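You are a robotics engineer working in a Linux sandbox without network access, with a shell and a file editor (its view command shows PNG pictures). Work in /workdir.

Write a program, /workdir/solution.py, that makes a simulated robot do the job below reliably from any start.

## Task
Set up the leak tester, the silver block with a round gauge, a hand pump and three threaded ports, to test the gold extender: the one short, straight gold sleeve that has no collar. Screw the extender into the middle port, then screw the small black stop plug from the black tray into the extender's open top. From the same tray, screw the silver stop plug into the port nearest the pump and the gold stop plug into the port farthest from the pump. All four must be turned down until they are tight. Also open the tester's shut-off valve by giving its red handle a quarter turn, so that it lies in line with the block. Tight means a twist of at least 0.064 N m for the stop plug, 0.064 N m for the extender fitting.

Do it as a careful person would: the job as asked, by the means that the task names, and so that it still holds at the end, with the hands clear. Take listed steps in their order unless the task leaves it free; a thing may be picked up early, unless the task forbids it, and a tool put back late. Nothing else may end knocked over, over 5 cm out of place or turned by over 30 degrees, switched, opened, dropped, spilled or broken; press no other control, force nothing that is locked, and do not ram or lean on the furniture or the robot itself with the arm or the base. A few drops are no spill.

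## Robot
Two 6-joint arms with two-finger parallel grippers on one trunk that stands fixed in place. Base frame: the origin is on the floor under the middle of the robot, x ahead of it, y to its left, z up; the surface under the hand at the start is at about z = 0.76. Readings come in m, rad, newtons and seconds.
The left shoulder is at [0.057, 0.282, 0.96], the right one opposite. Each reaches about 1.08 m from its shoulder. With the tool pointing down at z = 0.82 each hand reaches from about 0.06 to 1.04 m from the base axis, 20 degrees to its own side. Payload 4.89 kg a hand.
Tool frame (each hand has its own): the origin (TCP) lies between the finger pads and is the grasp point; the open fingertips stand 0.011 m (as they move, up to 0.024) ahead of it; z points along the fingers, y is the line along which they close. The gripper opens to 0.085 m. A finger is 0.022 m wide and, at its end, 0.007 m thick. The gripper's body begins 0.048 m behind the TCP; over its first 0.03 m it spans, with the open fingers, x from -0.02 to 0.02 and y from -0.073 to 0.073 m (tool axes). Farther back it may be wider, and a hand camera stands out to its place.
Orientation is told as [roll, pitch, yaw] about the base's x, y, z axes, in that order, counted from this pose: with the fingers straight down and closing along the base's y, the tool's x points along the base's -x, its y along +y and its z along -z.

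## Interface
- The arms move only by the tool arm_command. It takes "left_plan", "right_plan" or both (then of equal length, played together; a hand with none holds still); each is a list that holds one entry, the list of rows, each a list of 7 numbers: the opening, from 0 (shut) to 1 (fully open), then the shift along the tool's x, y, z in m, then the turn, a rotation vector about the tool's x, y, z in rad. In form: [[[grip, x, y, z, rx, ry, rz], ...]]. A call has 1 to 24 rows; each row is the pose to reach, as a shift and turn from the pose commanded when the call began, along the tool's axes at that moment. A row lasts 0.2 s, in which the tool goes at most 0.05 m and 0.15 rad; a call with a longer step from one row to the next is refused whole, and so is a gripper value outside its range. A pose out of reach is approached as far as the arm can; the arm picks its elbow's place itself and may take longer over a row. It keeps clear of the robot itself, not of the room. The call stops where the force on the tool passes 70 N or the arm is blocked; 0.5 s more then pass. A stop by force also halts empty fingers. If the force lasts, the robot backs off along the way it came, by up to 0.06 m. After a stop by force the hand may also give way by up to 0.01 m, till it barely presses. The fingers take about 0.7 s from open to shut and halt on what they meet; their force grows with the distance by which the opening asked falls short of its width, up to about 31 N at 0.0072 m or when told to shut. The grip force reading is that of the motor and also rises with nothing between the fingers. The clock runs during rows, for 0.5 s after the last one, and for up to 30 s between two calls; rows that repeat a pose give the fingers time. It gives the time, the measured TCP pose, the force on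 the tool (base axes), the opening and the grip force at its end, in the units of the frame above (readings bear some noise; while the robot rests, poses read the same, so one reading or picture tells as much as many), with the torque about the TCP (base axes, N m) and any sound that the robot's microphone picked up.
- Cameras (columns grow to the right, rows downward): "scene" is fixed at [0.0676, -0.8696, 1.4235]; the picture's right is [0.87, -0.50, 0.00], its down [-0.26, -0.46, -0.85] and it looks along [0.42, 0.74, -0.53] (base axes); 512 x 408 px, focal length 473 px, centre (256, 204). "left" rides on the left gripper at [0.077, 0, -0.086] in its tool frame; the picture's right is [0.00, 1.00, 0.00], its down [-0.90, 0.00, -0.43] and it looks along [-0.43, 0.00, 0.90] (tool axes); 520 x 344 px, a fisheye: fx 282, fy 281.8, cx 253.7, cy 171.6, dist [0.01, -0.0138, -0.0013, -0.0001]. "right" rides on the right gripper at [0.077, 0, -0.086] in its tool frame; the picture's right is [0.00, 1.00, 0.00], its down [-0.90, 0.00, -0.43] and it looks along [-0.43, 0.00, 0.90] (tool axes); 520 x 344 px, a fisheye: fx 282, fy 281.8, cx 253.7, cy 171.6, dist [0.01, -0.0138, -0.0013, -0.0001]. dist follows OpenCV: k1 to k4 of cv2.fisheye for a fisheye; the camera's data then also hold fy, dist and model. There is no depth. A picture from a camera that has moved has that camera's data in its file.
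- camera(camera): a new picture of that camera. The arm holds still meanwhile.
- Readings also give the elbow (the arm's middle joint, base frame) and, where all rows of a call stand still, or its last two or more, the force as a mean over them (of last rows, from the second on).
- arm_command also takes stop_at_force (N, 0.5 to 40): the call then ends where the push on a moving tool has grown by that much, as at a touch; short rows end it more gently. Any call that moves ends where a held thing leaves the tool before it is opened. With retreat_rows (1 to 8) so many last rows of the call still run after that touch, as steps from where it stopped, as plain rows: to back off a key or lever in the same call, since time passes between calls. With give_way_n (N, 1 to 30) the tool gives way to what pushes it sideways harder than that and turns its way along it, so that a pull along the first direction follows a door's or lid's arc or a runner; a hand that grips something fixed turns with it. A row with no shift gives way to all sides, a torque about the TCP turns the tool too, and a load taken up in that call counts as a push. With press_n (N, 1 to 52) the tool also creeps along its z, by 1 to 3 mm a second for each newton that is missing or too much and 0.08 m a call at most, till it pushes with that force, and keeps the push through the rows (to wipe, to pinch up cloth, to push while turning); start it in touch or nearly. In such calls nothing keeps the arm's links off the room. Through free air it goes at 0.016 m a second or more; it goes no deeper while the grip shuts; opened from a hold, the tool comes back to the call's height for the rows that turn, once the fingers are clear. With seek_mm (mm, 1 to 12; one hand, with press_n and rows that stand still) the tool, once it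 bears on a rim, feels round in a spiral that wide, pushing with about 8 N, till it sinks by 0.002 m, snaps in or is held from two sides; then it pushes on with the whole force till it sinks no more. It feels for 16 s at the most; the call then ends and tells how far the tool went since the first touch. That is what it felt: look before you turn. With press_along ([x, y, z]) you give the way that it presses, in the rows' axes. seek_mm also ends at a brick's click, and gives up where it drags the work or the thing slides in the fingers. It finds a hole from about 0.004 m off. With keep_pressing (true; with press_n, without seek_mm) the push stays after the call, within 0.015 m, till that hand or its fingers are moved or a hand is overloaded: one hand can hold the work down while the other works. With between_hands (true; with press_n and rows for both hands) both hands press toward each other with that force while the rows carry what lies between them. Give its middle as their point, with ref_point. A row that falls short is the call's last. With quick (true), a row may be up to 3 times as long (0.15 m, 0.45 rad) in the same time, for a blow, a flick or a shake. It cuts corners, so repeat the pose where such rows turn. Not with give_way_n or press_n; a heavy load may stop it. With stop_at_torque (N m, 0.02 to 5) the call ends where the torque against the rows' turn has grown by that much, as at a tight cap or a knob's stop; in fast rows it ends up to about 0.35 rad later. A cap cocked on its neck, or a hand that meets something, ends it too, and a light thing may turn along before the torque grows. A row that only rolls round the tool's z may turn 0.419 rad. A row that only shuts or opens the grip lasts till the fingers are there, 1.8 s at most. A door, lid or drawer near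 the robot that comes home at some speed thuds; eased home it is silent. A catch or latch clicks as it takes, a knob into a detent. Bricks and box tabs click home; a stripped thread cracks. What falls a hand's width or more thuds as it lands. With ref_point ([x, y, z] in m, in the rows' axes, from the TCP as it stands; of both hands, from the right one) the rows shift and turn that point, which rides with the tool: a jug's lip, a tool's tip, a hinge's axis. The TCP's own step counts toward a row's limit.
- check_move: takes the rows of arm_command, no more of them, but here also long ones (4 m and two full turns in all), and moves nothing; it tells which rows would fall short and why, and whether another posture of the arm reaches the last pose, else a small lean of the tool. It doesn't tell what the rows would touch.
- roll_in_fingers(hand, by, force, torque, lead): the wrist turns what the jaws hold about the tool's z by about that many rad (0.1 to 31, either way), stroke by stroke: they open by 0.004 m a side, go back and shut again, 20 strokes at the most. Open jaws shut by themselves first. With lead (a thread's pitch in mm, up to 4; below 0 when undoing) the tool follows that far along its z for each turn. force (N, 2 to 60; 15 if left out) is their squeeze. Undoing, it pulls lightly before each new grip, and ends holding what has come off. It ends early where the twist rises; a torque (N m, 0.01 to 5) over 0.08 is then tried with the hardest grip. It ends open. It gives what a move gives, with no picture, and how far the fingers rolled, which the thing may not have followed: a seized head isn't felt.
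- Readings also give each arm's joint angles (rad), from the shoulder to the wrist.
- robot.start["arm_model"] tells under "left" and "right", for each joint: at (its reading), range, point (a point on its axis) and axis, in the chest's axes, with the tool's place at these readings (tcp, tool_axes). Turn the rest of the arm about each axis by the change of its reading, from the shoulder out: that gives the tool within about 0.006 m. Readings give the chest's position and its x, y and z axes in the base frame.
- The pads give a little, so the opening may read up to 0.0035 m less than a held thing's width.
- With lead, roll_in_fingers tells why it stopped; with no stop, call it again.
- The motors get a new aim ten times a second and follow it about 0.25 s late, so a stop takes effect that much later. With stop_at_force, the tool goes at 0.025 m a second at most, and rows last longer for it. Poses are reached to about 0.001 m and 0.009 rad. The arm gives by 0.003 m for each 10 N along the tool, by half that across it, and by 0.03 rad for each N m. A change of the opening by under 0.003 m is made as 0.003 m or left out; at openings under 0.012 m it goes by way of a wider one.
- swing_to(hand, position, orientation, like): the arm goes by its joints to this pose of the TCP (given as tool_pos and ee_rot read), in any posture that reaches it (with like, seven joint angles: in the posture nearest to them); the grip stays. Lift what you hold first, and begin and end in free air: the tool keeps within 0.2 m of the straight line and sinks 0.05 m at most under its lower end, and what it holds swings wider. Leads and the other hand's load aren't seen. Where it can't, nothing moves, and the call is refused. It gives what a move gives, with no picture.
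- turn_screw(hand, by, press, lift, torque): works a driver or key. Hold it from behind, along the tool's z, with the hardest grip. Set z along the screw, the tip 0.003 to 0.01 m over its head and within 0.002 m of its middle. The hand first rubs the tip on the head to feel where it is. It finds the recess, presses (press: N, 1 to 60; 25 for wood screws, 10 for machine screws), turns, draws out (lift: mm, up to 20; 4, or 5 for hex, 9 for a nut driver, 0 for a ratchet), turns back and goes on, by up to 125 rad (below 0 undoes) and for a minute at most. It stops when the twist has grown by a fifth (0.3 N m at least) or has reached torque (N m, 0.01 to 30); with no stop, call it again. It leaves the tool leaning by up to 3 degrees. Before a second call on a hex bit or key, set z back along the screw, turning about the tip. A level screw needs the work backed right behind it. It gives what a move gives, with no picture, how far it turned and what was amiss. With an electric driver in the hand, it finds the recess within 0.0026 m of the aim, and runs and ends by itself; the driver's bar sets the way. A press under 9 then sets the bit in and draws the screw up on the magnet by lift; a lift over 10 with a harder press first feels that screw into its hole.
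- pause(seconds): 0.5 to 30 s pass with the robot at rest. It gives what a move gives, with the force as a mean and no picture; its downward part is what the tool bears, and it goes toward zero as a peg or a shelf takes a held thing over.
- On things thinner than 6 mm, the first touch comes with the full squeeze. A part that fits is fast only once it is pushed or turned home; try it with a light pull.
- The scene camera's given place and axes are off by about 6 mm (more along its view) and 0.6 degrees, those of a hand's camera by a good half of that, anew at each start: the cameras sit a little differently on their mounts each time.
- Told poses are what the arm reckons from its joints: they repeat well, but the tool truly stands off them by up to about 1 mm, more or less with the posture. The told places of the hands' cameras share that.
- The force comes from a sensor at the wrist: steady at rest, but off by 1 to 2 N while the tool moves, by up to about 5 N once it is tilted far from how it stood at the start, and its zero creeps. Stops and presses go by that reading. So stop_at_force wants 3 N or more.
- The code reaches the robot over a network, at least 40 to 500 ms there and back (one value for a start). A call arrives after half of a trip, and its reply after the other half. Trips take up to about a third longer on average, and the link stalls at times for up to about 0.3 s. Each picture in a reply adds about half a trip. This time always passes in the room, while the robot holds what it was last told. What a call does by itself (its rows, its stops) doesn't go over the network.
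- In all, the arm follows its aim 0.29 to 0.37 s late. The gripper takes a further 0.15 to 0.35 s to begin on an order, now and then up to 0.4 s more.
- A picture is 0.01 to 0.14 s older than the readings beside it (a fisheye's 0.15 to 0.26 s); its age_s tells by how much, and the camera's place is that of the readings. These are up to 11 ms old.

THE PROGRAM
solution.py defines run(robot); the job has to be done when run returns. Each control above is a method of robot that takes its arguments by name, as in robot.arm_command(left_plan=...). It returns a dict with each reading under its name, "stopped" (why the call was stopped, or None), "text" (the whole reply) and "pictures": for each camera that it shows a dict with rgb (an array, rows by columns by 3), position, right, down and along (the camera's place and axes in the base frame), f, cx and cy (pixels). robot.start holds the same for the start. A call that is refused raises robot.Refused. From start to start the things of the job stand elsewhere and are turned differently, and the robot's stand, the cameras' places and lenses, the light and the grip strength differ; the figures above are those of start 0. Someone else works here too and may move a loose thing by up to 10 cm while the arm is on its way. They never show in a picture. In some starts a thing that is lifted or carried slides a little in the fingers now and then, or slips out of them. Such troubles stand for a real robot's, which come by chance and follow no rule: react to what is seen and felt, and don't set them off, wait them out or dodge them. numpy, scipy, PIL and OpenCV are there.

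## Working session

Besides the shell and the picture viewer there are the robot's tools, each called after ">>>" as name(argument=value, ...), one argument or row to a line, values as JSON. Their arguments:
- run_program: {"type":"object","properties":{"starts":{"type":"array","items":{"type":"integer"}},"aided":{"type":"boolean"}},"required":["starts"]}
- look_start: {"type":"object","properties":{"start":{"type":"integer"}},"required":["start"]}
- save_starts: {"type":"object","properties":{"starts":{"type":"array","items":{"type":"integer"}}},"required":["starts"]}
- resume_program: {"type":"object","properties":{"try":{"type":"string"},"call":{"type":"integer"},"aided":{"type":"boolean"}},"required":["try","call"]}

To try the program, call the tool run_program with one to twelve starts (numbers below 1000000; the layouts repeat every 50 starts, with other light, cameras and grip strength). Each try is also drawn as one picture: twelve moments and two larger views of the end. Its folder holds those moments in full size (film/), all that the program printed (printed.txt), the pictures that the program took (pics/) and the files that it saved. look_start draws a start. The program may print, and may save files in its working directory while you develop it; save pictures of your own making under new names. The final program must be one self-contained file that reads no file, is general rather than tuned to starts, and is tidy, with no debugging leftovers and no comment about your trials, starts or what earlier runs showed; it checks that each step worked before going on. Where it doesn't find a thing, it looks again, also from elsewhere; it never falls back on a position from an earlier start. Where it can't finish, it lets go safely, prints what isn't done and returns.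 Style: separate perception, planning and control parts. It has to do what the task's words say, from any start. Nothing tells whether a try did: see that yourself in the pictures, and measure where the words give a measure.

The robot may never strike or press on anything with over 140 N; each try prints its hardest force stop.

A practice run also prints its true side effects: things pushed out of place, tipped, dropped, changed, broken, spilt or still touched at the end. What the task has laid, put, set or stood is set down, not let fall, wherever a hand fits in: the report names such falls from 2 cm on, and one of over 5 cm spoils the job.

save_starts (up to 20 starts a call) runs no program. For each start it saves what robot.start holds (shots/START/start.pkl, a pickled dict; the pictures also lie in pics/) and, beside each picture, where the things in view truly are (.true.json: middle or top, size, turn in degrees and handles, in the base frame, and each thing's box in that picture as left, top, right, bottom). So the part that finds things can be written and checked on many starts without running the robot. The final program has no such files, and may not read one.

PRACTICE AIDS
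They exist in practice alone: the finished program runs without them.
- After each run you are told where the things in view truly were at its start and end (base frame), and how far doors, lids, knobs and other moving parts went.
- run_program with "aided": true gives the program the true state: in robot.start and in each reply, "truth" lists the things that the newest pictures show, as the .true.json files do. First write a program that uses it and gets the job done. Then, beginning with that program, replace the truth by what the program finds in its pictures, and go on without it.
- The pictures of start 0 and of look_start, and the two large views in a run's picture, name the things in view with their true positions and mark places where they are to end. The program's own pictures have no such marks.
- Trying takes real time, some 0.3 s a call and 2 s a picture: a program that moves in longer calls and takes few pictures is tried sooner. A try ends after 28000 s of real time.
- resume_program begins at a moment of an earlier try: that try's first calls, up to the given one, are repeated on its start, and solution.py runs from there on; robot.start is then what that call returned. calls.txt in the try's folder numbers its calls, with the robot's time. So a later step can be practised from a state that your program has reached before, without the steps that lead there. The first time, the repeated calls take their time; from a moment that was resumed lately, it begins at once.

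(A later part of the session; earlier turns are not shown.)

```bash
cd /workdir && sed -n 1,520p dev/sol.py
```

```text
"""Sets up the leak tester: screws in the extender and three stop plugs, then opens the valve.

The file has five parts: the shapes of the things, perception, planning, control and the job.
Lengths are in metres and angles in radians, in the robot's base frame unless said otherwise.
"""
from collections import namedtuple
from dataclasses import dataclass, replace

import cv2
import numpy as np
from scipy.optimize import least_squares
from scipy.spatial.transform import Rotation


class Trouble(Exception):
    """A step did not work."""


class Missing(Trouble):
    """A search for a part has ended without finding it."""


class Slip(Trouble):
    """A part has left the fingers near a place."""

    def __init__(self, part, place):
        super().__init__(f"the {part.name} slipped out of the fingers")
        self.part, self.place = part, place


# ======================================================================================
# Shapes
# ======================================================================================

UP = np.array([0.0, 0.0, 1.0])
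TABLE = 0.76


@dataclass(frozen=True)
class Part:
    """A threaded part. Its place is the middle of its top."""
    name: str
    colour: str
    height: float
    bore: float  # the radius of the hole in its top
    hold: float  # the fingertips take it this far below its top


EXTENDER = Part("gold extender", "gold", 0.020, 0.0055, 0.010)
BLACK_PLUG, SILVER_PLUG, GOLD_PLUG = (Part(f"{colour} stop plug", colour, 0.011, 0.0028, 0.0075)
                                      for colour in ("black", "silver", "gold"))
PART_RADIUS, THREAD_RADIUS = 0.0088, 0.006
THREAD_LENGTH = 0.005
THREAD_TURN = 6 * np.pi

# The tester's frame lies in the middle port, with x toward the gauge and y toward the pump.
PLATE_TOP, BACK_TOP, BLOCK_TOP, PORT_TOP = TABLE + np.array([0.006, 0.024, 0.032, 0.041])
FAR_PORT, MIDDLE_PORT, PUMP_PORT = PORTS = (-0.046, 0.0, 0.046)
PLATE_MIDDLE, PLATE_HALF = np.array([0.019, 0.040]), np.array([0.055, 0.123])
BLOCK_HALF = np.array([0.02, 0.07])
EXTENDER_TOP = PORT_TOP + EXTENDER.height - THREAD_LENGTH
TALL_THINGS = ((0.0, 0.0, 0.009), (0.044, 0.0, 0.027), (0.038, 0.118, 0.019))  # x, y, radius
PUMP = (0.038, 0.118, TABLE + 0.05)
VALVE = np.array([0.038, 0.080, TABLE + 0.054])

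TRAY_HALF = np.array([0.038, 0.064])
TRAY_WALL = 0.0025
TRAY_FLOOR, TRAY_RIM = TABLE + 0.004, TABLE + 0.014

FINGER_HALF_WIDTH, FINGER_THICKNESS = 0.011, 0.0075
FULL_OPENING = 0.085
FINGERTIP = 0.0235  # ahead of the TCP while the fingers are nearly shut


def turned(yaw):
    return np.array([[np.cos(yaw), -np.sin(yaw)], [np.sin(yaw), np.cos(yaw)]])


def wrapped(angle):
    return (angle + np.pi) % (2 * np.pi) - np.pi


def apart(a, b):
    """The level distance between points."""
    return np.linalg.norm(np.asarray(a)[..., :2] - np.asarray(b)[..., :2], axis=-1)


def outline(half, z, count):
    """Points along the four sides of a level rectangle."""
    steps = np.linspace(-0.85, 0.85, count)
    return ([(s * half[0], t * half[1], z) for s in (-1, 1) for t in steps]
            + [(t * half[0], s * half[1], z) for s in (-1, 1) for t in steps])


def circle(centre, radius, count):
    angles = np.arange(count) * 2 * np.pi / count
    return centre + radius * np.stack([np.cos(angles), np.sin(angles), 0 * angles], -1)


@dataclass
class Frame:
    """Where a thing stands on the table and how it is turned."""
    xy: np.ndarray
    yaw: float

    def at(self, x, y, z):
        return np.array([*(self.xy + turned(self.yaw) @ (x, y)), z])

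    def local(self, points):
        return (np.asarray(points)[..., :2] - self.xy) @ turned(self.yaw)

    def covers(self, points, half, middle=0.0):
        return (np.abs(self.local(points) - middle) < half).all(-1)


@dataclass
class Pose:
    """How a loose part rests on a floor: its top is tilted toward a heading."""
    part: Part
    xy: np.ndarray
    floor: float
    tilt: float
    heading: float

    @property
    def axis(self):
        return np.append(np.sin(self.tilt) * turned(self.heading)[:, 0], np.cos(self.tilt))

    @property
    def middle(self):
        half = self.part.height / 2
        rims = ((PART_RADIUS, half), (PART_RADIUS, THREAD_LENGTH - half), (THREAD_RADIUS, -half))
        height = max(r * np.sin(self.tilt) - s * np.cos(self.tilt) for r, s in rims)
        return np.append(self.xy, self.floor + height)

    @property
    def head(self):
        """The middle of its wide portion."""
        return self.middle + self.axis * THREAD_LENGTH / 2

    @property
    def top(self):
        return self.middle + self.axis * self.part.height / 2

    @property
    def on_its_side(self):
        return np.sin(self.tilt) > 0.1


# ======================================================================================
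# Perception
# ======================================================================================

class View:
    """A picture from a hand's fisheye camera, with the geometry to measure in it."""

    def __init__(self, picture, tcp, tool, opening, mount):
        self.rgb = np.asarray(picture["rgb"], np.float32)
        u, _, vt = np.linalg.svd(np.stack([picture[k] for k in ("right", "down", "along")], 1))
        self.told_axes, self.told_eye = u @ vt, np.array(picture["position"], float)
        self.focal = np.array([picture["f"], picture["fy"]])
        self.middle = np.array([picture["cx"], picture["cy"]])
        self.bend = np.array([*picture["dist"][::-1], 1.0])
        self.tcp = np.array(tcp)
        self.remount(mount)
        self.clear = self._past_the_gripper(tool, opening)

    def remount(self, mount):
        """Corrects the told camera pose by a shift and a turn along the camera's axes."""
        self.mount = mount
        self.eye = self.told_eye + self.told_axes @ mount[:3]
        self.axes = self.told_axes @ Rotation.from_rotvec(mount[3:]).as_matrix()

    def project(self, points):
        c = (np.asarray(points) - self.eye) @ self.axes
        side = np.hypot(c[..., 0], c[..., 1]) + 1e-12
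        angle = np.arctan2(side, c[..., 2])
        scale = angle * np.polyval(self.bend, angle ** 2) / side
        return c[..., :2] * scale[..., None] * self.focal + self.middle

    def on_plane(self, pixels, z):
        m = (np.asarray(pixels, float) - self.middle) / self.focal
        angle = bent = np.linalg.norm(m, axis=-1, keepdims=True) + 1e-12
        for _ in range(5):
            angle = bent / np.polyval(self.bend, angle ** 2)
        ray = np.concatenate([m * np.sin(angle) / bent, np.cos(angle)], -1) @ self.axes.T
        return self.eye + ray * (z - self.eye[2]) / ray[..., 2:]

    def sample(self, points, image=None):
        """What the picture shows at a 2D array of points, and which of them are in view."""
        pixels = self.project(points).astype(np.float32)
        values = cv2.remap(self.rgb if image is None else image, pixels, None, cv2.INTER_LINEAR,
                           borderMode=cv2.BORDER_REPLICATE)
        return values, cv2.remap(self.clear, pixels, None, cv2.INTER_LINEAR) == 255

    def _past_the_gripper(self, tool, opening):
        """The mask of the pixels that the gripper does not cover."""
        pad = opening / 2 - 0.004
        tip = np.interp(opening, (0.04, FULL_OPENING), (FINGERTIP, 0.011)) + 0.003
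        finger = ((pad, tip), (pad + 0.016, tip), (pad, -0.025), (pad + 0.024, -0.025))
        links = ((pad, -0.02), (pad + 0.04, -0.02), (0.008, -0.07), (0.075, -0.07))
        body = ((0.0, -0.052), (0.06, -0.052), (0.0, -0.08), (0.06, -0.08))
        mask = np.full(self.rgb.shape[:2], 255, np.uint8)
        for half, corners in ((0.014, finger), (0.02, links), (0.02, body)):
            for side in (-1, 1):
                box = np.array([(x, side * y, z) for x in (-half, half) for y, z in corners])
                pixels = self.project(self.tcp + box @ tool.T).astype(np.int32)
                cv2.fillConvexPoly(mask, cv2.convexHull(pixels), 0)
        return mask


class Grid:
    """A level lattice of points; rows run along x and columns along y."""

    def __init__(self, centre, half, step):
        cells = np.round(np.broadcast_to(half, 2) / step).astype(int)
        self.xy = centre[:2] + step * (np.stack(np.indices(2 * cells + 1), -1) - cells)

    def at(self, z):
        return np.dstack([self.xy, np.full(self.xy.shape[:2], z)])

    def peaks(self, score, least, span):
        """The local maxima of a score over the lattice as (score, xy), best first."""
        score = score.astype(np.float32)
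        tops = (score > least) & (score == cv2.dilate(score, np.ones((span, span))))
        return sorted(zip(score[tops], self.xy[tops]), key=lambda peak: -peak[0])


def blur(image, sigma):
    return cv2.GaussianBlur(np.asarray(image, np.float32), (0, 0), sigma)


def slope(image):
    return np.hypot(*np.gradient(image))


def lightness(rgb):
    return np.log(rgb.mean(-1) + 10)


def redness(rgb):
    return np.log((rgb[..., 0] + 6) / (rgb[..., 1:].mean(-1) + 6))


def goldness(rgb):
    return np.log((rgb[..., 1] + 8) / (rgb[..., 2] + 8))


def yellow(rgb):
    """High on gold and near zero on both grey and wood."""
    return rgb @ np.float32([-0.5, 1.5, -1])


# --- The camera's seat on the hand ----------------------------------------------------

MOUNT_SPREAD = np.array([0.004, 0.004, 0.008, 0.006, 0.006, 0.006])


def wood_grain(view, grid):
    rgb, seen = view.sample(grid.at(TABLE))
    grain = blur(lightness(rgb), 1.3) - blur(lightness(rgb), 6)
    return grain / (np.sqrt(blur(grain ** 2, 8)) + 0.003) * seen, seen


def match_grain(first, second, reach, patch=18):
    """Pairs of lattice cells that show the same piece of grain in two top views."""
    (a, seen_a), (b, seen_b) = first, second
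    wide, both, pairs = patch + reach, seen_a & seen_b, []
    for i in range(wide, a.shape[0] - wide, patch):
        for j in range(wide, a.shape[1] - wide, patch):
            piece = np.s_[i - patch:i + patch + 1, j - patch:j + patch + 1]
            if not both[piece].all():
                continue
            fit = cv2.matchTemplate(b[i - wide:i + wide + 1, j - wide:j + wide + 1], a[piece],
                                    cv2.TM_CCOEFF_NORMED)
            u, v = np.unravel_index(fit.argmax(), fit.shape)
            if fit[u, v] > 0.35 and min(u, v) > 0 and max(u, v) < 2 * reach:
                cut = np.array([fit[u - 1:u + 2, v], fit[u, v - 1:v + 2]])
                fine = (cut @ (-0.5, 0, 0.5)) / (cut @ (-1, 2, -1) + 1e-9)
                pairs.append([(i, j), fine + (i + u - reach, j + v - reach)])
    return np.reshape(pairs, (-1, 2, 2))


def fit_mount(views, centre):
    """The camera correction with which all views show the table's grain in one place, or None."""
    def misfit(x):
        for view in views:
            view.remount(x * MOUNT_SPREAD)
        return np.concatenate([b.project(a.on_plane(in_a, TABLE)) - in_b
                               for a, b, in_a, in_b in pairs])

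    x = np.zeros(6)
    for step, reach, noise in ((0.0012, 20, 2.0), (0.0007, 8, 0.8), (0.0007, 4, 0.5)):
        grid = Grid(centre, 0.16, step)
        grains, pairs = [wood_grain(view, grid) for view in views], []
        for i, j in zip(*np.triu_indices(len(views), 1)):
            xy = grid.xy[0, 0] + step * match_grain(grains[i], grains[j], reach)
            points = np.insert(xy, 2, TABLE, axis=-1)
            a, b = views[i], views[j]
            pairs.append((a, b, a.project(points[:, 0]), b.project(points[:, 1])))
        for scale in noise * np.array([4, 2, 1, 1, 1]):
            weight = 1 / (scale + (misfit(x) ** 2).sum(1, keepdims=True) / (4 * scale))
            x = least_squares(lambda x: np.append(weight * misfit(x), 3 * x), x, method="lm",
                              max_nfev=20).x
        agree = np.linalg.norm(misfit(x), axis=1) < 1.0
    return x * MOUNT_SPREAD if agree.sum() > max(60, 0.4 * len(agree)) else None


# --- Outlines: the tester and the tray ------------------------------------------------

def match_stencils(view, stencils, centre, half, step, yaws):
    """The best (score, Frame) for a list of stencils (image, high points, low points, floor).

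    A stencil scores by how clearly its image is higher at its high points than at its low ones.
    """
    size = max(np.hypot(*p[:2]) for _, high, low, _ in stencils for p in high + low)
    margin = int(size / step) + 2
    grid = Grid(centre, np.add(half, margin * step), step)
    rows, columns = np.subtract(grid.xy.shape[:2], 2 * margin)
    layers = {}
    for k, (image, high, low, _) in enumerate(stencils):
        for z in {p[2] for p in high + low}:
            value, seen = view.sample(grid.at(z), image.astype(np.float32))
            layers[k, z] = np.stack([seen, value * seen, value ** 2 * seen]).astype(np.float32)

    def moments(k, points, yaw):
        cells = np.round(np.array(points)[:, :2] @ turned(yaw).T / step).astype(int) + margin
        count, total, squares = sum(layers[k, p[2]][:, i:i + rows, j:j + columns]
                                    for p, (i, j) in zip(points, cells))
        mean = total / (count + 1e-6)
        return count > 0.7 * len(points), mean, np.abs(squares / (count + 1e-6) - mean ** 2)

    best = (0.0, Frame(centre[:2], 0.0))
    for yaw in yaws:
        score = 1.0
        for k, (_, high, low, floor) in enumerate(stencils):
            (seen1, mean1, var1), (seen0, mean0, var0) = moments(k, high, yaw), moments(k, low, yaw)
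            score *= (seen1 & seen0) * np.maximum(mean1 - mean0, 0) / (np.sqrt(var1 + var0) + floor)
        i, j = np.unravel_index(score.argmax(), score.shape)
        if score[i, j] > best[0]:
            best = (score[i, j], Frame(grid.xy[i + margin, j + margin], yaw))
    return best[0] ** (1 / len(stencils)), best[1]


def spot_tester(view):
    """The rough Frame of a bright block on a dark grey plate, or None."""
    block = ([(x, y, BLOCK_TOP) for x in (-0.012, 0, 0.012) for y in (-0.063, -0.023, 0.023, 0.063)]
             + [(x, y, BACK_TOP) for x in (0.024, 0.048) for y in (0.045, 0.06, 0.097)])
    plate = ([(-0.029, y, PLATE_TOP) for y in np.arange(-0.065, 0.15, 0.021)]
             + [(0.002, y, PLATE_TOP) for y in (0.09, 0.12, 0.15)] + [(0.03, 0.154, PLATE_TOP)])
    beside = [(x, -0.082, BLOCK_TOP) for x in (-0.01, 0.01)]
    wood = [(-0.048, y, TABLE) for y in np.arange(-0.065, 0.15, 0.03)]
    rgb = blur(view.rgb, 1.0)
    stencils = [(lightness(rgb), block, plate + beside, 0.1), (redness(rgb), wood, plate + block, 0.05)]
    score, tester = match_stencils(view, stencils, view.tcp + (0.08, 0, 0), (0.28, 0.32), 0.004,
                                   np.radians(np.arange(-180, 180, 5)))
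    return tester if score > 1.8 else None


def shows_pump(view, tester):
    """Whether the blue barrel of the pump stands at the expected end of the tester."""
    rgb, seen = view.sample(Grid(tester.at(*PUMP), 0.012, 0.002).at(PUMP[2]))
    return np.mean(seen & (redness(rgb) < -0.25)) > 0.15


def unlike_tray(view):
    """An image that is low on dark grey and high on wood and on bright things."""
    rgb = blur(view.rgb, 1.0)
    light, red = lightness(rgb), redness(rgb)
    return np.minimum(red + np.maximum(0, light - np.median(light) - 0.6),
                      np.percentile(red[view.clear > 0], 60))


def spot_tray(view):
    """The rough Frame of the black tray, or None."""
    z = (TABLE + TRAY_RIM) / 2
    inside = outline(TRAY_HALF - 0.005, z, 5) + [(0, y, z) for y in (-0.015, 0, 0.015)]
    stencil = (unlike_tray(view), outline(TRAY_HALF + 0.009, z, 5), inside, 0.05)
    score, tray = match_stencils(view, [stencil], view.tcp, (0.2, 0.3), 0.004,
                                 np.radians(np.arange(-90, 90, 6)))
    return tray if score > 1.2 else None


def measure_tray(view, rough):
    outside, inside = ([p for z in (TABLE, TRAY_RIM) for p in outline(TRAY_HALF + gap, z, 15)]
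                       for gap in (0.0015, -0.0015))
    return match_stencils(view, [(unlike_tray(view), outside, inside, 1.0)], rough.xy, 0.012, 0.0005,
                          rough.yaw + np.radians(np.arange(-8, 9)))[1]


# --- Round things: ports, plugs and the extender --------------------------------------

@dataclass(frozen=True)
class RoundLook:
    """How a round thing looks from above."""
    shade: callable  # the grey value in which its rims show best
    rims: tuple  # (radius, weight); the weight is positive where the outside is the brighter
    faint: float  # a slope of the shade, per mm, that counts as half an edge


def shine(rgb):
    return np.sqrt(rgb[..., :2].mean(-1)) / 5


OPEN_PORT = RoundLook(lambda rgb: np.log(rgb[..., 2] + 20), ((0.0058, 1), (0.0103, -0.5)), 0.05)
SLEEVE = RoundLook(shine, ((0.0087, -1), (0.0054, 0.4)), 0.1)
BRIGHT_HEAD = RoundLook(shine, ((0.009, -1), (0.0028, 0.15)), 0.1)
HEX_SOCKET = RoundLook(lightness, ((0.0027, 1),), 0.06)


def ring_kernel(radius, width, step):
    """Weights along a ring, and the same times the two parts of the outward direction."""
    n = int((radius + 3 * width) / step) + 1
    x, y = np.mgrid[-n:n + 1, -n:n + 1] * step
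    r = np.hypot(x, y) + 1e-9
    weight = np.exp(-0.5 * ((r - radius) / width) ** 2)
    weight /= weight.sum()
    return weight, weight * x / r, weight * y / r


def round_things(view, look, centre, half, least):
    """The places of the things with that look around a centre and at its height, best first."""
    step = 0.00025 if half < 0.02 else 0.0005
    grid = Grid(centre, half + 0.013, step)
    rgb, seen = view.sample(grid.at(centre[2]))
    gx, gy = np.gradient(blur(look.shade(rgb), 0.0006 / step), step * 1000)
    size, score = np.hypot(gx, gy) + look.faint, 0
    for radius, weight in look.rims:
        _, kx, ky = ring_kernel(radius, 0.0004, step)
        score += weight * (cv2.filter2D(gx / size, -1, kx) + cv2.filter2D(gy / size, -1, ky))
    score *= seen & (np.abs(grid.xy - centre[:2]).max(-1) <= half)
    peaks = grid.peaks(score, least * sum(abs(w) for _, w in look.rims), int(0.016 / step))
    return [np.append(xy, centre[2]) for _, xy in peaks]


def zones(view, centre):
    """Colours by sector round a part: in its socket, in its bore, on its rim and beside it."""
    bands = ((0.0006, 0.0016), (0.0039, 0.0044), (0.0065, 0.0072), (0.0105, 0.0115))
    rgb = view.sample(np.array([circle(centre, r, 64) for band in bands for r in band]))[0]
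    return rgb.reshape(4, 2, 16, 4, 3).mean((1, 3))


def measure_tester(view, rough, open_ports, slack):
    """The tester's Frame as its open ports give it, or None if one of them is not seen."""
    found = [round_things(view, OPEN_PORT, rough.at(0, y, PORT_TOP), slack, 0.45) for y in open_ports]
    if not all(found):
        return None
    holes, yaw = np.array([places[0] for places in found]), rough.yaw
    if len(holes) > 1:
        row = holes[-1] - holes[0]
        yaw = np.arctan2(-row[0], row[1])
    origins = holes[:, :2] - np.outer(open_ports, turned(yaw)[:, 1])
    return Frame(origins.mean(0), yaw) if apart(origins, origins.mean(0)).max() < slack / 3 else None


def gold_spots(view):
    """Small gold things that stand by themselves in a view from high up, as (score, xy)."""
    step = 0.001
    grid = Grid(view.tcp + (0.05, 0, 0), (0.24, 0.28), step)
    gold, seen = view.sample(grid.at(TABLE + EXTENDER.height), yellow(view.rgb))
    gold = np.clip(gold, 0, 50)
    on_rim = cv2.filter2D(gold, -1, ring_kernel(0.007, 0.001, step)[0])
    beside = cv2.dilate(blur(gold, 1.5), np.uint8(ring_kernel(0.0145, 0.0006, step)[0] > 0.004))
    return grid.peaks((on_rim - beside) * cv2.erode(np.uint8(seen), np.ones((11, 11))), 4, 25)


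def find_extender(view, near, slack):
    """The place of a gold sleeve with a wide bore and nothing attached to it, or None."""
    for place in round_things(view, SLEEVE, near, slack, 0.6):
        colours = zones(view, place)
        _, bore, rim, beside = lightness(colours)
        if (goldness(colours[:3].mean(1)).max() > 0.3 and np.median(rim) - np.sort(bore)[3] > 0.6
                and np.sort(rim - beside)[1] > 0.5):
            return place
    return None


def find_plugs(view, tray, gone):
    """The places of the stop plugs that stand in the tray, by Part; some are known to be gone."""
    def in_tray(places):
        return [p for p in places if tray.covers(p, TRAY_HALF - PART_RADIUS)]

    centre, plugs = tray.at(0, 0, TRAY_FLOOR + GOLD_PLUG.height), {}
    spread = np.array([[tray.at(*p) for p in outline(TRAY_HALF * k, TRAY_FLOOR, 9)] for k in (0.3, 0.6)])
    rgb, seen = view.sample(spread)
    if not seen.any():
        return plugs
    floor = np.median(rgb[seen], 0)

    bright = in_tray(round_things(view, BRIGHT_HEAD, centre, TRAY_HALF[1], 0.55))[:2]
    tints = [goldness(zones(view, p)[:3].mean(1)).max() - goldness(floor) for p in bright]
    for place, tint in zip(bright, tints):
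        if len(bright) == 2:
            plugs[GOLD_PLUG if tint == max(tints) else SILVER_PLUG] = place
        elif tint > (0.1 if SILVER_PLUG in gone else 0.22):
            plugs[GOLD_PLUG] = place
        elif tint < 0.17:
            plugs[SILVER_PLUG] = place

    clearest = 1.5
    for place in in_tray(round_things(view, HEX_SOCKET, centre, TRAY_HALF[1], 0.5)):
        socket, inner, outer, _ = lightness(zones(view, place))
        head = (inner + outer) / 2
        contrast = (np.sort(head)[1] - socket.mean()) / (head.std() + 0.04)
        if head.mean() < lightness(floor) - 0.2 and contrast > clearest:
            plugs[BLACK_PLUG], clearest = place, contrast
    return plugs


def pinpoint(view, part, near):
    """The exact place of a part that should stand within a few mm of a point, or None."""
    look = {EXTENDER: SLEEVE, BLACK_PLUG: HEX_SOCKET}.get(part, BRIGHT_HEAD)
    return next(iter(round_things(view, look, near, 0.003, 0.45)), None)


# --- Parts that have gone astray ------------------------------------------------------

def changed_spots(before, after):
    """The pixels at which two views from the same place differ, the clearest first."""
    grid = Grid(after.tcp + (0.03, 0, 0), (0.22, 0.26), 0.001)
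```

```bash
cd /workdir && sed -n 520,1050p dev/sol.py
```

```text
    grid = Grid(after.tcp + (0.03, 0, 0), (0.22, 0.26), 0.001)
    (old, seen_old), (new, seen_new) = (view.sample(grid.at(TABLE)) for view in (before, after))
    old, new = (np.log(blur(rgb, 1.0) + 15) for rgb in (old, new))
    seen = cv2.erode(np.uint8(seen_old & seen_new), np.ones((5, 5))) > 0
    new -= np.median((new - old)[seen], 0)
    change = np.maximum(new - cv2.dilate(old, np.ones((3, 3))), cv2.erode(old, np.ones((3, 3))) - new)
    share = blur(np.clip((change.max(-1) - 0.05) / 0.2, 0, 1) * seen, 4)
    return [after.project(np.append(xy, TABLE)) for _, xy in grid.peaks(share, 0.6, 21)]


def visible_edges(pose, sight, step):
    """Points, from a part's middle, on its edges as seen from a direction; and the edges' ways."""
    axis, top = pose.axis, pose.part.height / 2
    neck = THREAD_LENGTH - top
    a = np.cross(axis, sight) / np.linalg.norm(np.cross(axis, sight))
    b = np.cross(axis, a)
    barrels = ((PART_RADIUS, neck, top), (THREAD_RADIUS, -top, neck))
    points, ways = [], []
    for radius, level in [(pose.part.bore, top)] + [(r, end) for r, *ends in barrels for end in ends]:
        angles = np.arange(0, 2 * np.pi, step / radius)[:, None]
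        points.append(level * axis + radius * (np.cos(angles) * a + np.sin(angles) * b))
        ways.append(np.cos(angles) * b - np.sin(angles) * a)
    for radius, low, high in barrels:
        spine = np.arange(low, high, step)[:, None] * axis
        points += [spine + radius * a, spine - radius * a]
        ways += [np.broadcast_to(axis, spine.shape)] * 2
    points, ways = np.vstack(points), np.vstack(ways)
    rays = points[:, None] + np.arange(0.0005, 0.02, 0.0005)[:, None] * sight
    level, radius = rays @ axis, np.hypot(rays @ a, rays @ b)
    girth = np.where(level > neck, PART_RADIUS, THREAD_RADIUS)
    hidden = (np.minimum(top - np.abs(level), girth - radius) > 0.0001).any(1)
    return points[~hidden], ways[~hidden]


def edge_field(view, points, step):
    """The edges in a top view, as complex numbers with twice the angle of the way they run."""
    rgb, seen = view.sample(points)
    gx, gy = np.gradient(np.log(blur(rgb, 1.0) + 10), step * 1000, axis=(0, 1))
    doubled = -(gx + 1j * gy) ** 2
    return seen * doubled.mean(-1) / (np.abs(doubled).mean(-1) + 0.06 ** 2)


def edge_kernel(view, pose, step):
    """The edge field that a resting part gives in a top view, and the length of its edges."""
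    sight = (view.eye - pose.middle) / np.linalg.norm(view.eye - pose.middle)
    points, ways = ((p - sight * p[:, 2:] / sight[2])[:, :2] for p in visible_edges(pose, sight, step / 2))
    cells, ways = np.round(points / step).astype(int), ways @ (1, 1j) * step / 2
    reach = np.abs(cells).max()
    kernel = np.zeros((2 * reach + 1,) * 2, complex)
    np.add.at(kernel, tuple(cells.T + reach), ways ** 2 / (np.abs(ways) + 1e-12))
    return kernel, np.abs(ways).sum()


def find_pose(views, part, near, slack):
    """The (score, Pose) in which a part near a point of a floor best explains the edges seen."""
    step, margin, usual_length = 0.0004, 50, 0.1
    grid, found = Grid(near, slack + margin * step, step), []
    inner = np.s_[margin:-margin, margin:-margin]
    for tilt in np.radians((0, 90, 180) if part is EXTENDER else (0, 55, 90, 180)):
        pose = Pose(part, near[:2], near[2], tilt, 0.0)
        fields = [edge_field(view, grid.at(pose.middle[2]), step) for view in views]
        for heading in np.radians(np.arange(0, 360, 10) if pose.on_its_side else [0]):
            pose = replace(pose, heading=heading)
            kernels, lengths = zip(*(edge_kernel(view, pose, step) for view in views))
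            match = np.mean([cv2.filter2D(f.real, -1, k.real) + cv2.filter2D(f.imag, -1, k.imag)
                             for f, k in zip(fields, kernels)], 0)[inner]
            found.append((match.max() / np.sqrt(np.mean(lengths) * usual_length),
                          replace(pose, xy=grid.xy[inner].reshape(-1, 2)[match.argmax()])))
    return max(found, key=lambda entry: entry[0])


def has_its_colour(views, pose):
    rings = np.array([circle(pose.middle, radius, 24) for radius in (0.002, 0.004, 0.006, 0.008)])
    rgb = np.array([view.sample(rings)[0] for view in views])
    bench = np.mean([np.median(lightness(view.rgb)[view.clear > 0]) for view in views])
    bright = np.percentile(lightness(rgb), 80) > bench + 0.25
    tint = np.percentile(yellow(rgb) / (rgb.mean(-1) + 30), 80)
    return {"black": np.median(lightness(rgb)) < bench + 0.2,
            "silver": bright and tint < 0.26,
            "gold": bright and tint > 0.2}[pose.part.colour]


# --- Free room and the valve ----------------------------------------------------------

def things_beside(views, place, size=0.0125):
    """Points round a part of that radius, at its height, at which something else is seen."""
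    grid = Grid(place, 0.04, 0.001)
    away, votes = apart(grid.xy, place), []
    for view in views:
        rgb, seen = view.sample(grid.at(place[2]))
        light, red = lightness(blur(rgb, 0.8)), redness(blur(rgb, 1.3))
        wood = (away > size) & (away < size + 0.01)
        wood_light, wood_red = np.median(light[wood]), np.median(red[wood])
        odd = np.maximum.reduce([(wood_red - red) / (0.3 * wood_red + 0.03),
                                 (light - wood_light) / 0.35, slope(light) / 0.12])
        votes.append(np.clip(odd - 1, 0, 1) * seen)
    taken = np.uint8((np.mean(votes, 0) > 0.6) & (away > size))
    return grid.xy[cv2.morphologyEx(taken, cv2.MORPH_OPEN, np.ones((3, 3))) > 0]


def bare_room(view):
    """Points on the table, and for each the radius of plain, empty surface round it."""
    step = 0.002
    grid = Grid(view.tcp, (0.16, 0.3), step)
    rgb, seen = view.sample(grid.at(TABLE), blur(view.rgb, 1.0))
    plain = (slope(blur(lightness(rgb), 1.0)) < 0.08) & (slope(blur(redness(rgb), 1.5)) < 0.055)
    room = cv2.distanceTransform(np.pad(np.uint8(plain & seen), 1), cv2.DIST_L2, 5)[1:-1, 1:-1]
    return grid.xy.reshape(-1, 2), room.ravel() * step


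def handle_angle(view, tester):
    """How far the valve's red handle is from lying in line with the block, or None if unseen."""
    top = tester.at(*VALVE) + 0.002 * UP
    red = redness(view.rgb) - 1.5 * np.maximum(goldness(view.rgb), 0)
    angles = np.radians(np.arange(-45, 135, 2))
    ways = np.stack([np.sin(angles - tester.yaw), np.cos(angles - tester.yaw), 0 * angles], -1)
    along = np.array([s * r for s in (-1, 1) for r in np.linspace(0.007, 0.014, 8)])
    score = view.sample(top + ways[:, None] * along[:, None], red)[0].mean(1)
    if np.ptp(score) < 0.15:
        return None
    return abs(np.median(angles[score > score.max() - 0.3 * np.ptp(score)]))


# ======================================================================================
# Planning
# ======================================================================================

SURVEY_HEIGHT = TABLE + 0.25  # of the TCP; over everything on the bench
LOOK_HEIGHT = TABLE + 0.115  # of the TCP; over the gauge, but not over the pump
WORK_REACH, SURVEY_REACH = 0.865, 0.82  # from an arm's first axis
BODY_ROOM = 0.3  # a hand that turns or leans keeps this far ahead of the arms' first axes
ELBOW_ROOM = 0.4  # a hand keeps this far from the other arm's first axis
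LANE = -0.07  # in the tester's x: low hands pass the tester this far in front of it
PICK_OPENING = 0.024
DOWN = np.diag([-1.0, 1.0, -1.0])  # the tool's axes at zero roll, pitch and yaw


def pointing_down(yaw, lean=0.0):
    """The tool's axes; with a lean, its fingers point forward as well as down."""
    return Rotation.from_euler("xyz", [0, -lean, yaw]).as_matrix() @ DOWN


def within_reach(base, point, reach):
    """The nearest point to the given one that an arm reaches."""
    way = point[:2] - base
    length = np.linalg.norm(way)
    return np.append(base + way * np.clip(length, 0.28, reach) / length, point[2])


def on_tester(tester, point, margin):
    return tester.covers(point, PLATE_HALF + margin, PLATE_MIDDLE)


def in_work_area(tester, point):
    """Whether a low hand can go there, away from the tall things at the back of the bench."""
    x, y = tester.local(point)
    return x < (0.28 if y < -0.16 else 0.03)


def route(tester, start, goal):
    """Level waypoints, at the higher end's height, that keep clear of the gauge and the pump."""
    z = max(start[2], goal[2])
    over_goal = np.append(goal[:2], z)
    if tester is None or z > SURVEY_HEIGHT - 0.02 or apart(start, goal) < 0.02:
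        return [over_goal]
    ends = tester.local([start, goal])
    offsets = ends[:, 1] - PLATE_MIDDLE[1]
    if abs(offsets.sum()) - abs(np.diff(offsets)[0]) > 2 * (PLATE_HALF[1] + 0.05):
        return [over_goal]  # both ends lie off the same end of the tester
    return [tester.at(LANE, y, z) for x, y in ends if x > LANE] + [over_goal]


def finger_room(place, yaw, obstacles, opening=PICK_OPENING):
    """The gap between the fingers, opened round a part, and the nearest obstacle point."""
    if len(obstacles) == 0:
        return np.inf
    local = np.abs(Frame(place[:2], yaw).local(obstacles))
    local[:, 1] = np.abs(local[:, 1] - (opening + FINGER_THICKNESS) / 2)
    beyond = local - (FINGER_HALF_WIDTH, FINGER_THICKNESS / 2)
    return (np.linalg.norm(np.maximum(beyond, 0), axis=1) + np.minimum(beyond.max(1), 0)).min()


def plan_grasp(place, obstacles, failed=()):
    """The (yaw, gap) that leaves the fingers most room, away from yaws that have failed."""
    yaws = np.radians(np.arange(-90, 91, 3))
    gaps = np.array([min(finger_room(place, yaw, obstacles), 0.008) for yaw in yaws])
    merit = gaps - 0.0005 * np.abs(yaws)
    for yaw in failed:
        merit -= 0.01 * (np.abs(np.sin(yaws - yaw)) < 0.3)
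    return yaws[merit.argmax()], gaps[merit.argmax()]


def plan_stray_grasp(tester, pose, obstacles, failed):
    """The (point, yaw, opening) at which to take a stray part from above, best across its axis."""
    opening = PICK_OPENING + 0.004 * (pose.part is EXTENDER and pose.on_its_side)

    def merit(choice):
        point, yaw = choice
        hand, askew = Frame(point[:2], yaw), pose.on_its_side * (yaw - pose.heading)
        clashes = sum(hand.covers(tester.at(x, y, 0), (0.018 + r, 0.06 + r)) for x, y, r in TALL_THINGS)
        clashes += sum(abs(np.sin(yaw - other)) < 0.3 for other in failed)
        return (min(finger_room(point, yaw, obstacles, opening), 0.003) - 0.01 * clashes
                - 0.002 * (abs(np.sin(askew)) + abs(np.sin(2 * askew)))
                - 0.1 * apart(point, pose.xy) - 0.0002 * abs(yaw))

    choices = [(Frame(pose.xy, yaw).at(aside, 0, pose.floor), yaw)
               for yaw in np.radians(np.arange(-90, 91, 5)) for aside in np.linspace(-0.006, 0.006, 5)]
    return (*max(choices, key=merit), opening)


def resting_places(tester, tray, socket, view, pixel):
    """The points of the surfaces on which a small thing seen at a pixel may rest."""
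    surfaces = [(tester, PLATE_HALF, PLATE_MIDDLE, PLATE_TOP), (tester, BLOCK_HALF, 0.0, BLOCK_TOP),
                (Frame(socket[:2], 0.0), 0.003, 0.0, socket[2])]
    if tray:
        surfaces.append((tray, TRAY_HALF, 0.0, TRAY_FLOOR))

    def foot(z):
        return np.append(view.on_plane(pixel, z + 0.009)[:2], z)

    places = [foot(z) for frame, half, middle, z in surfaces if frame.covers(foot(z), half + 0.005, middle)]
    if not any(frame.covers(foot(TABLE), half - 0.005, middle) for frame, half, middle, _ in surfaces):
        places.append(foot(TABLE))
    return [place for place in places if in_work_area(tester, place)]


def fixed_obstacles(tester, tray, floor):
    """Points on the edges of the tester and the tray that stand higher than a floor."""
    points = [tester.at(*np.add(p, (*PLATE_MIDDLE, 0))) for p in outline(PLATE_HALF, PLATE_TOP, 100)]
    points += [tester.at(*p) for p in outline(BLOCK_HALF, BLOCK_TOP, 60)]
    points += [p for y in PORTS for p in circle(tester.at(0, y, PORT_TOP), 0.0105, 24)]
    if tray:
        points += [tray.at(*p) for wall in (0, TRAY_WALL) for p in outline(TRAY_HALF - wall, TRAY_RIM, 60)]
    return np.reshape([p[:2] for p in points if p[2] > floor + 0.001], (-1, 2))


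def tray_obstacles(tray, plugs, but):
    """Points on the tray's walls and on all the plugs but one."""
    points = [tray.at(*p) for p in outline(TRAY_HALF - TRAY_WALL, TRAY_RIM, 60)]
    for part, place in plugs.items():
        if part is not but:
            points += [*circle(place, PART_RADIUS, 36), *circle(place, PART_RADIUS / 2, 12)]
    return np.array(points)[:, :2]


def free_place_in_tray(tray, plugs, part):
    """Where in the tray a plug has most room round it."""
    obstacles = tray_obstacles(tray, plugs, part)
    places = [tray.at(x, y, plugs[part][2])
              for x in np.arange(-0.01, 0.011, 0.002) for y in np.arange(-0.04, 0.041, 0.002)]
    return max(places, key=lambda place: apart(obstacles, place).min())


def choose_spot(points, room, wanted_room, wish, bases):
    """A bare spot near a wished point where the arms with the given bases can work, or None."""
    merit = np.minimum(room, wanted_room) - 0.1 * apart(points, wish)
    usable = room > wanted_room / 2
    for base in bases:
        usable &= (points[:, 0] > base[0] + BODY_ROOM) & (apart(points, base) < SURVEY_REACH - 0.04)
    return np.append(points[usable][merit[usable].argmax()], TABLE) if usable.any() else None


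def valve_sweep(tester, overshoot):
    """Where the edge of the shut fingertips goes to push the handle's near end round."""
    lever, half_blade = 0.012, 0.0035
    path = [(-0.03, 0.018), (-lever, 0.018)]
    for angle in np.radians(np.arange(0, 91, 10)):
        x, y = turned(angle) @ (-lever, half_blade)
        path.append((x, y + FINGER_THICKNESS * np.cos(angle)))
    path.append((overshoot - half_blade, -lever))
    return [tester.at(*(VALVE + (x, y, 0))) for x, y in path]


# ======================================================================================
# Control
# ======================================================================================

MAX_ROWS, ROW_TURN = 24, 0.13
TOUCH = 4.0  # N
GIVE_ALONG, GIVE_ACROSS = 0.0003, 0.00015  # m per N
STROKE = 0.8  # what the fingers can turn beside the gauge
LOOSE_OPENING, LIGHT_GRIP = 0.021, 0.0125
TIGHT = 0.125  # N m; about twice what is asked, as the reading is noisy
SNUG = 0.1  # N m; enough where two strokes in a row end with it, as when the fingers slip


def line(start, goal, step, opening):
    """Evenly spaced poses from one (place, axes) to another; the wrist turns by way of zero yaw."""
    first, last = (Rotation.from_matrix(axes @ DOWN).as_euler("xyz") for _, axes in (start, goal))
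    rows = max(np.linalg.norm(goal[0] - start[0]) / step, np.linalg.norm(last - first) / ROW_TURN)
    count = int(np.ceil(rows - 1e-6)) + 1
    turns = Rotation.from_euler("xyz", np.linspace(first, last, count)).as_matrix()
    places = np.linspace(start[0], goal[0], count)
    return [(place, turn @ DOWN, opening) for place, turn in zip(places[1:], turns[1:])]


class Arm:
    """One arm. It keeps track of the commanded pose, which the robot's rows count from."""

    def __init__(self, robot, side):
        self.robot, self.side, self.reply = robot, side, robot.start
        first_axis = np.array(robot.start["arm_model"][side]["point"][0])
        self.base = (robot.start["chest position"] + first_axis @ robot.start["chest axes"])[:2]
        self.outward = np.sign(self.base[1]) * np.pi / 2  # the yaw at which the hand can lean far
        self.place, self.axes = self.measured_pose()
        self.opening = FULL_OPENING
        self.mount = None  # the camera's correction, once it is calibrated
        self.load = None  # the Part that is being carried

    def reading(self, name):
        return np.array(self.reply[f"{self.side}_{name}"], float)

    def measured_pose(self):
        turn = Rotation.from_euler("xyz", self.reading("ee_rot")).as_matrix()
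        return self.reading("tool_pos"), turn @ DOWN

    def grips_part(self):
        return 0.0145 < self.reading("width") < 0.0195

    def grips_something(self):
        return 0.008 < self.reading("width") < 0.023

    def feel(self):
        """The force on the resting tool and the twist on it about the vertical."""
        self.reply = self.robot.pause(seconds=0.5)
        return self.reading("force"), self.reading("wrist_torque")[2]

    def look(self):
        picture = self.robot.camera(camera=self.side)["pictures"][self.side]
        mount = np.zeros(6) if self.mount is None else self.mount
        return View(picture, self.place, self.axes, float(self.reading("width")), mount)

    def play(self, poses, **options):
        """Runs (place, axes, opening) poses as rows; gives why the robot stopped early, or None."""
        for first in range(0, len(poses), MAX_ROWS):
            batch = poses[first:first + MAX_ROWS]
            rows = [np.hstack([opening / FULL_OPENING, (place - self.place) @ self.axes,
                               Rotation.from_matrix(self.axes.T @ axes).as_rotvec()]).tolist()
                    for place, axes, opening in batch]
            way = [self.place] + [pose[0] for pose in batch]
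            self.reply = self.robot.arm_command(**{f"{self.side}_plan": [rows]}, **options)
            self.place, self.axes, self.opening = batch[-1]
            place, axes = self.measured_pose()
            if self.reply["stopped"]:
                if "stop_at_force" in options:
                    way = np.linspace(way[:-1], way[1:], 30).reshape(-1, 3)
                    self.place = way[np.linalg.norm(way - place, axis=1).argmin()]
                else:
                    self.place, self.axes = place, axes
                return self.reply["stopped"]
            if "press_n" in options:
                self.place = np.append(self.place[:2], place[2] - GIVE_ALONG * self.reading("force")[2])
        return None

    def has_arrived(self):
        """Whether the tool is where it was sent; also works off the reckoning's drift."""
        place, axes = self.measured_pose()
        shift, turn = place - self.place, Rotation.from_matrix(axes @ self.axes.T).as_rotvec()
        placed, aligned = np.linalg.norm(shift) < 0.0025, np.linalg.norm(turn) < 0.04
        self.place = self.place + (0.15 if placed else 1.0) * shift
        self.axes = Rotation.from_rotvec((0.15 if aligned else 1.0) * turn).as_matrix() @ self.axes
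        return placed and aligned

    def path(self, places, axes, opening, step):
        """Poses through the places, with a rest at the end; the tool turns on the first leg."""
        opening = self.opening if opening is None else opening
        stations = [(self.place, self.axes)] + [(place, axes) for place in places]
        poses = [p for a, b in zip(stations, stations[1:]) for p in line(a, b, step, opening)]
        return poses + [(places[-1], axes, opening)] * 2

    def move(self, *places, axes=None, opening=None, step=0.04):
        """Moves through free air."""
        axes = self.axes if axes is None else axes
        for way in (places, places[-1:]):
            stopped = self.play(self.path(way, axes, opening, step))
            self.check_load()
            if stopped:
                raise Trouble(f"the {self.side} arm was stopped: {stopped}")
            if self.has_arrived():
                return
        raise Trouble(f"the {self.side} arm fell short of a pose")

    def check_load(self):
        if self.load and self.reply["stopped"]:
            self.feel()
        if self.load and not self.grips_something():
            part, self.load = self.load, None
            raise Slip(part, self.place)

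    def nudge(self, place):
        """Commands a place close by, which a fixed thing in the fingers may keep the tool from."""
        self.play([(place, self.axes, self.opening)] * 3)

    def is_held_down(self):
        """Pulls up lightly; tells whether what the fingers grip keeps the tool from rising."""
        z = self.reading("tool_pos")[2]
        self.nudge(np.append(self.place[:2], z + 0.0028))
        return self.grips_part() and self.reading("tool_pos")[2] < z + 0.001

    def probe(self, *places, step=0.004, force=TOUCH):
        """Moves slowly; tells whether the tool met something on the way."""
        stopped = self.play(self.path(places, self.axes, None, step), stop_at_force=force)
        self.check_load()
        return stopped

    def ease_off(self):
        self.nudge(np.append(self.place[:2], self.reading("tool_pos")[2] + 0.0005))

    def touch_down(self, place):
        """Goes down until the tool or its load just touches, which is expected at about a place."""
        if self.probe(place + 0.003 * UP) or self.probe(place - 0.003 * UP, step=0.0007):
            self.ease_off()

    def rise(self, z, step=0.04):
        if z > self.place[2] + 0.001:
            self.move(np.append(self.place[:2], z), step=step)

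    def travel(self, tester, goal, axes, opening=None, step=0.04):
        """Goes up, round the tester and down to a goal."""
        if goal[2] > max(self.place[2], LOOK_HEIGHT) + 0.01:
            clear = np.append(self.place[:2], max(self.place[2], LOOK_HEIGHT))
            self.move(clear, within_reach(self.base, np.append(clear[:2], goal[2]), SURVEY_REACH))
        self.rise(goal[2])
        way = route(tester, self.place, goal)
        if self.place[2] > SURVEY_HEIGHT - 0.02:
            way = [within_reach(self.base, place, SURVEY_REACH) for place in way]
        self.move(*way, goal, axes=axes, opening=opening, step=step)

    def grip(self, opening):
        self.play([(self.place, self.axes, opening)])

    def roll(self, steps, **options):
        """Turns on the spot through a list of (yaw, opening)."""
        return self.play([(self.place, pointing_down(yaw), opening) for yaw, opening in steps], **options)


def tcp_holding(part, top):
    """Where the TCP is when it holds a part whose top is at that place."""
    return top + (FINGERTIP - part.hold) * UP


def grasp(arm, part, place):
    """Takes a standing part from right above it."""
    above = arm.place[2]
    arm.move(np.append(place[:2], above))
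    goal = tcp_holding(part, place)
    if arm.probe(goal, step=0.003) and arm.place[2] > goal[2] + 0.0015:
        arm.rise(above, step=0.01)
        raise Trouble(f"the fingers met something beside the {part.name}")
    arm.grip(0.0)
    if not arm.grips_part():
        arm.grip(PICK_OPENING)
        arm.rise(above, step=0.01)
        raise Trouble(f"the fingers missed the {part.name}")
    arm.load = part


def set_down(arm, floor, height=None):
    """Lowers the load onto a floor, which is then about that height under the TCP, and lets go."""
    height = height or FINGERTIP + arm.load.height - arm.load.hold
    arm.touch_down(np.append(arm.place[:2], floor + height))
    arm.load = None
    arm.grip(max(PICK_OPENING, arm.reading("width") + 0.006))
    arm.rise(arm.place[2] + 0.025, step=0.008)


def pinch(arm, part):
    """Shuts the fingers on a part that lies between them in any way."""
    opening = arm.opening
    arm.grip(0.0)
    if not arm.grips_something() or arm.reading("width") > opening - 0.0045:
        arm.grip(opening)
        raise Trouble(f"the fingers did not get the {part.name} by itself")
    arm.load = part


def tip_up(arm, pose, yaw):
    """Takes a fallen part with the hand leaning forward and sets it down leaning back.

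    That stands a part up whose thread points forward, and lays an upturned one on its side.
    """
    lean, turn = 0.35, min(pose.tilt - 0.14, 1.45)
    before, after = pointing_down(yaw, lean), pointing_down(yaw, lean - turn)
    behind = 0.013 if pose.head[2] > pose.floor + 0.006 else 0.005
    corner = Frame(pose.head[:2], yaw).at(-behind, 0, pose.floor)
    low = corner - before @ (FINGER_HALF_WIDTH, 0, FINGERTIP)
    arm.travel(None, low + 0.03 * UP, before, PICK_OPENING + 0.002)
    arm.touch_down(low)
    pinch(arm, pose.part)
    low = replace(pose, tilt=pose.tilt - turn).head - after @ before.T @ (pose.head - arm.place)
    low[2] = max(low[2], pose.floor - after[2] @ (-FINGER_HALF_WIDTH, 0, FINGERTIP))
    arm.rise(arm.place[2] + 0.012, step=0.006)
    arm.move(low + 0.014 * UP, axes=after)
    arm.touch_down(low)
    arm.load = None
    arm.grip(PICK_OPENING)
    arm.rise(arm.place[2] + 0.04, step=0.008)
    arm.move(arm.place, axes=pointing_down(yaw))


def start_thread(arm, socket, yaw):
    """Sets the load on a socket and turns it in by a stroke; tells whether it then holds a pull."""
    touching = tcp_holding(arm.load, socket + arm.load.height * UP)
    arm.move(touching + 0.004 * UP, axes=pointing_down(yaw + STROKE / 2))
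    free, _ = arm.feel()
    if arm.probe(touching - 0.005 * UP, step=0.0007):
        turn = [yaw + STROKE / 2] * 2 + list(yaw + np.linspace(STROKE / 2, -STROKE / 2, 9))
        arm.roll([(angle, 0.0) for angle in turn], press_n=TOUCH)
        if arm.is_held_down():
            aside = np.clip(GIVE_ACROSS * (arm.reading("force") - free)[:2], -0.002, 0.002)
            arm.nudge(np.append(arm.place[:2] + aside, arm.reading("tool_pos")[2]))
            return True
    arm.rise(arm.place[2] + 0.004)
    return False


def run_down(arm, yaw):
    """Spins a started part most of the way to its seat, with a light grip."""
    first, last = yaw + STROKE / 2, yaw - STROKE / 2
    stroke = ([(angle, LIGHT_GRIP) for angle in (first, yaw, last)]
              + [(angle, LOOSE_OPENING) for angle in (last, yaw, first)])
    if arm.roll(stroke * int(THREAD_TURN / STROKE - 2)):
        raise Trouble(f"the {arm.side} arm was stopped: {arm.reply['stopped']}")


def firm_stroke(arm, yaw, twist):
    """Turns on from a twist in ever smaller steps, by a stroke or up to TIGHT; gives the new twist."""
    _, free = arm.feel()
    arm.grip(0.0)
    angle, step = yaw + STROKE / 2, 0.2
    while arm.grips_part() and twist < TIGHT and angle > yaw - STROKE / 2 + 0.01:
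```

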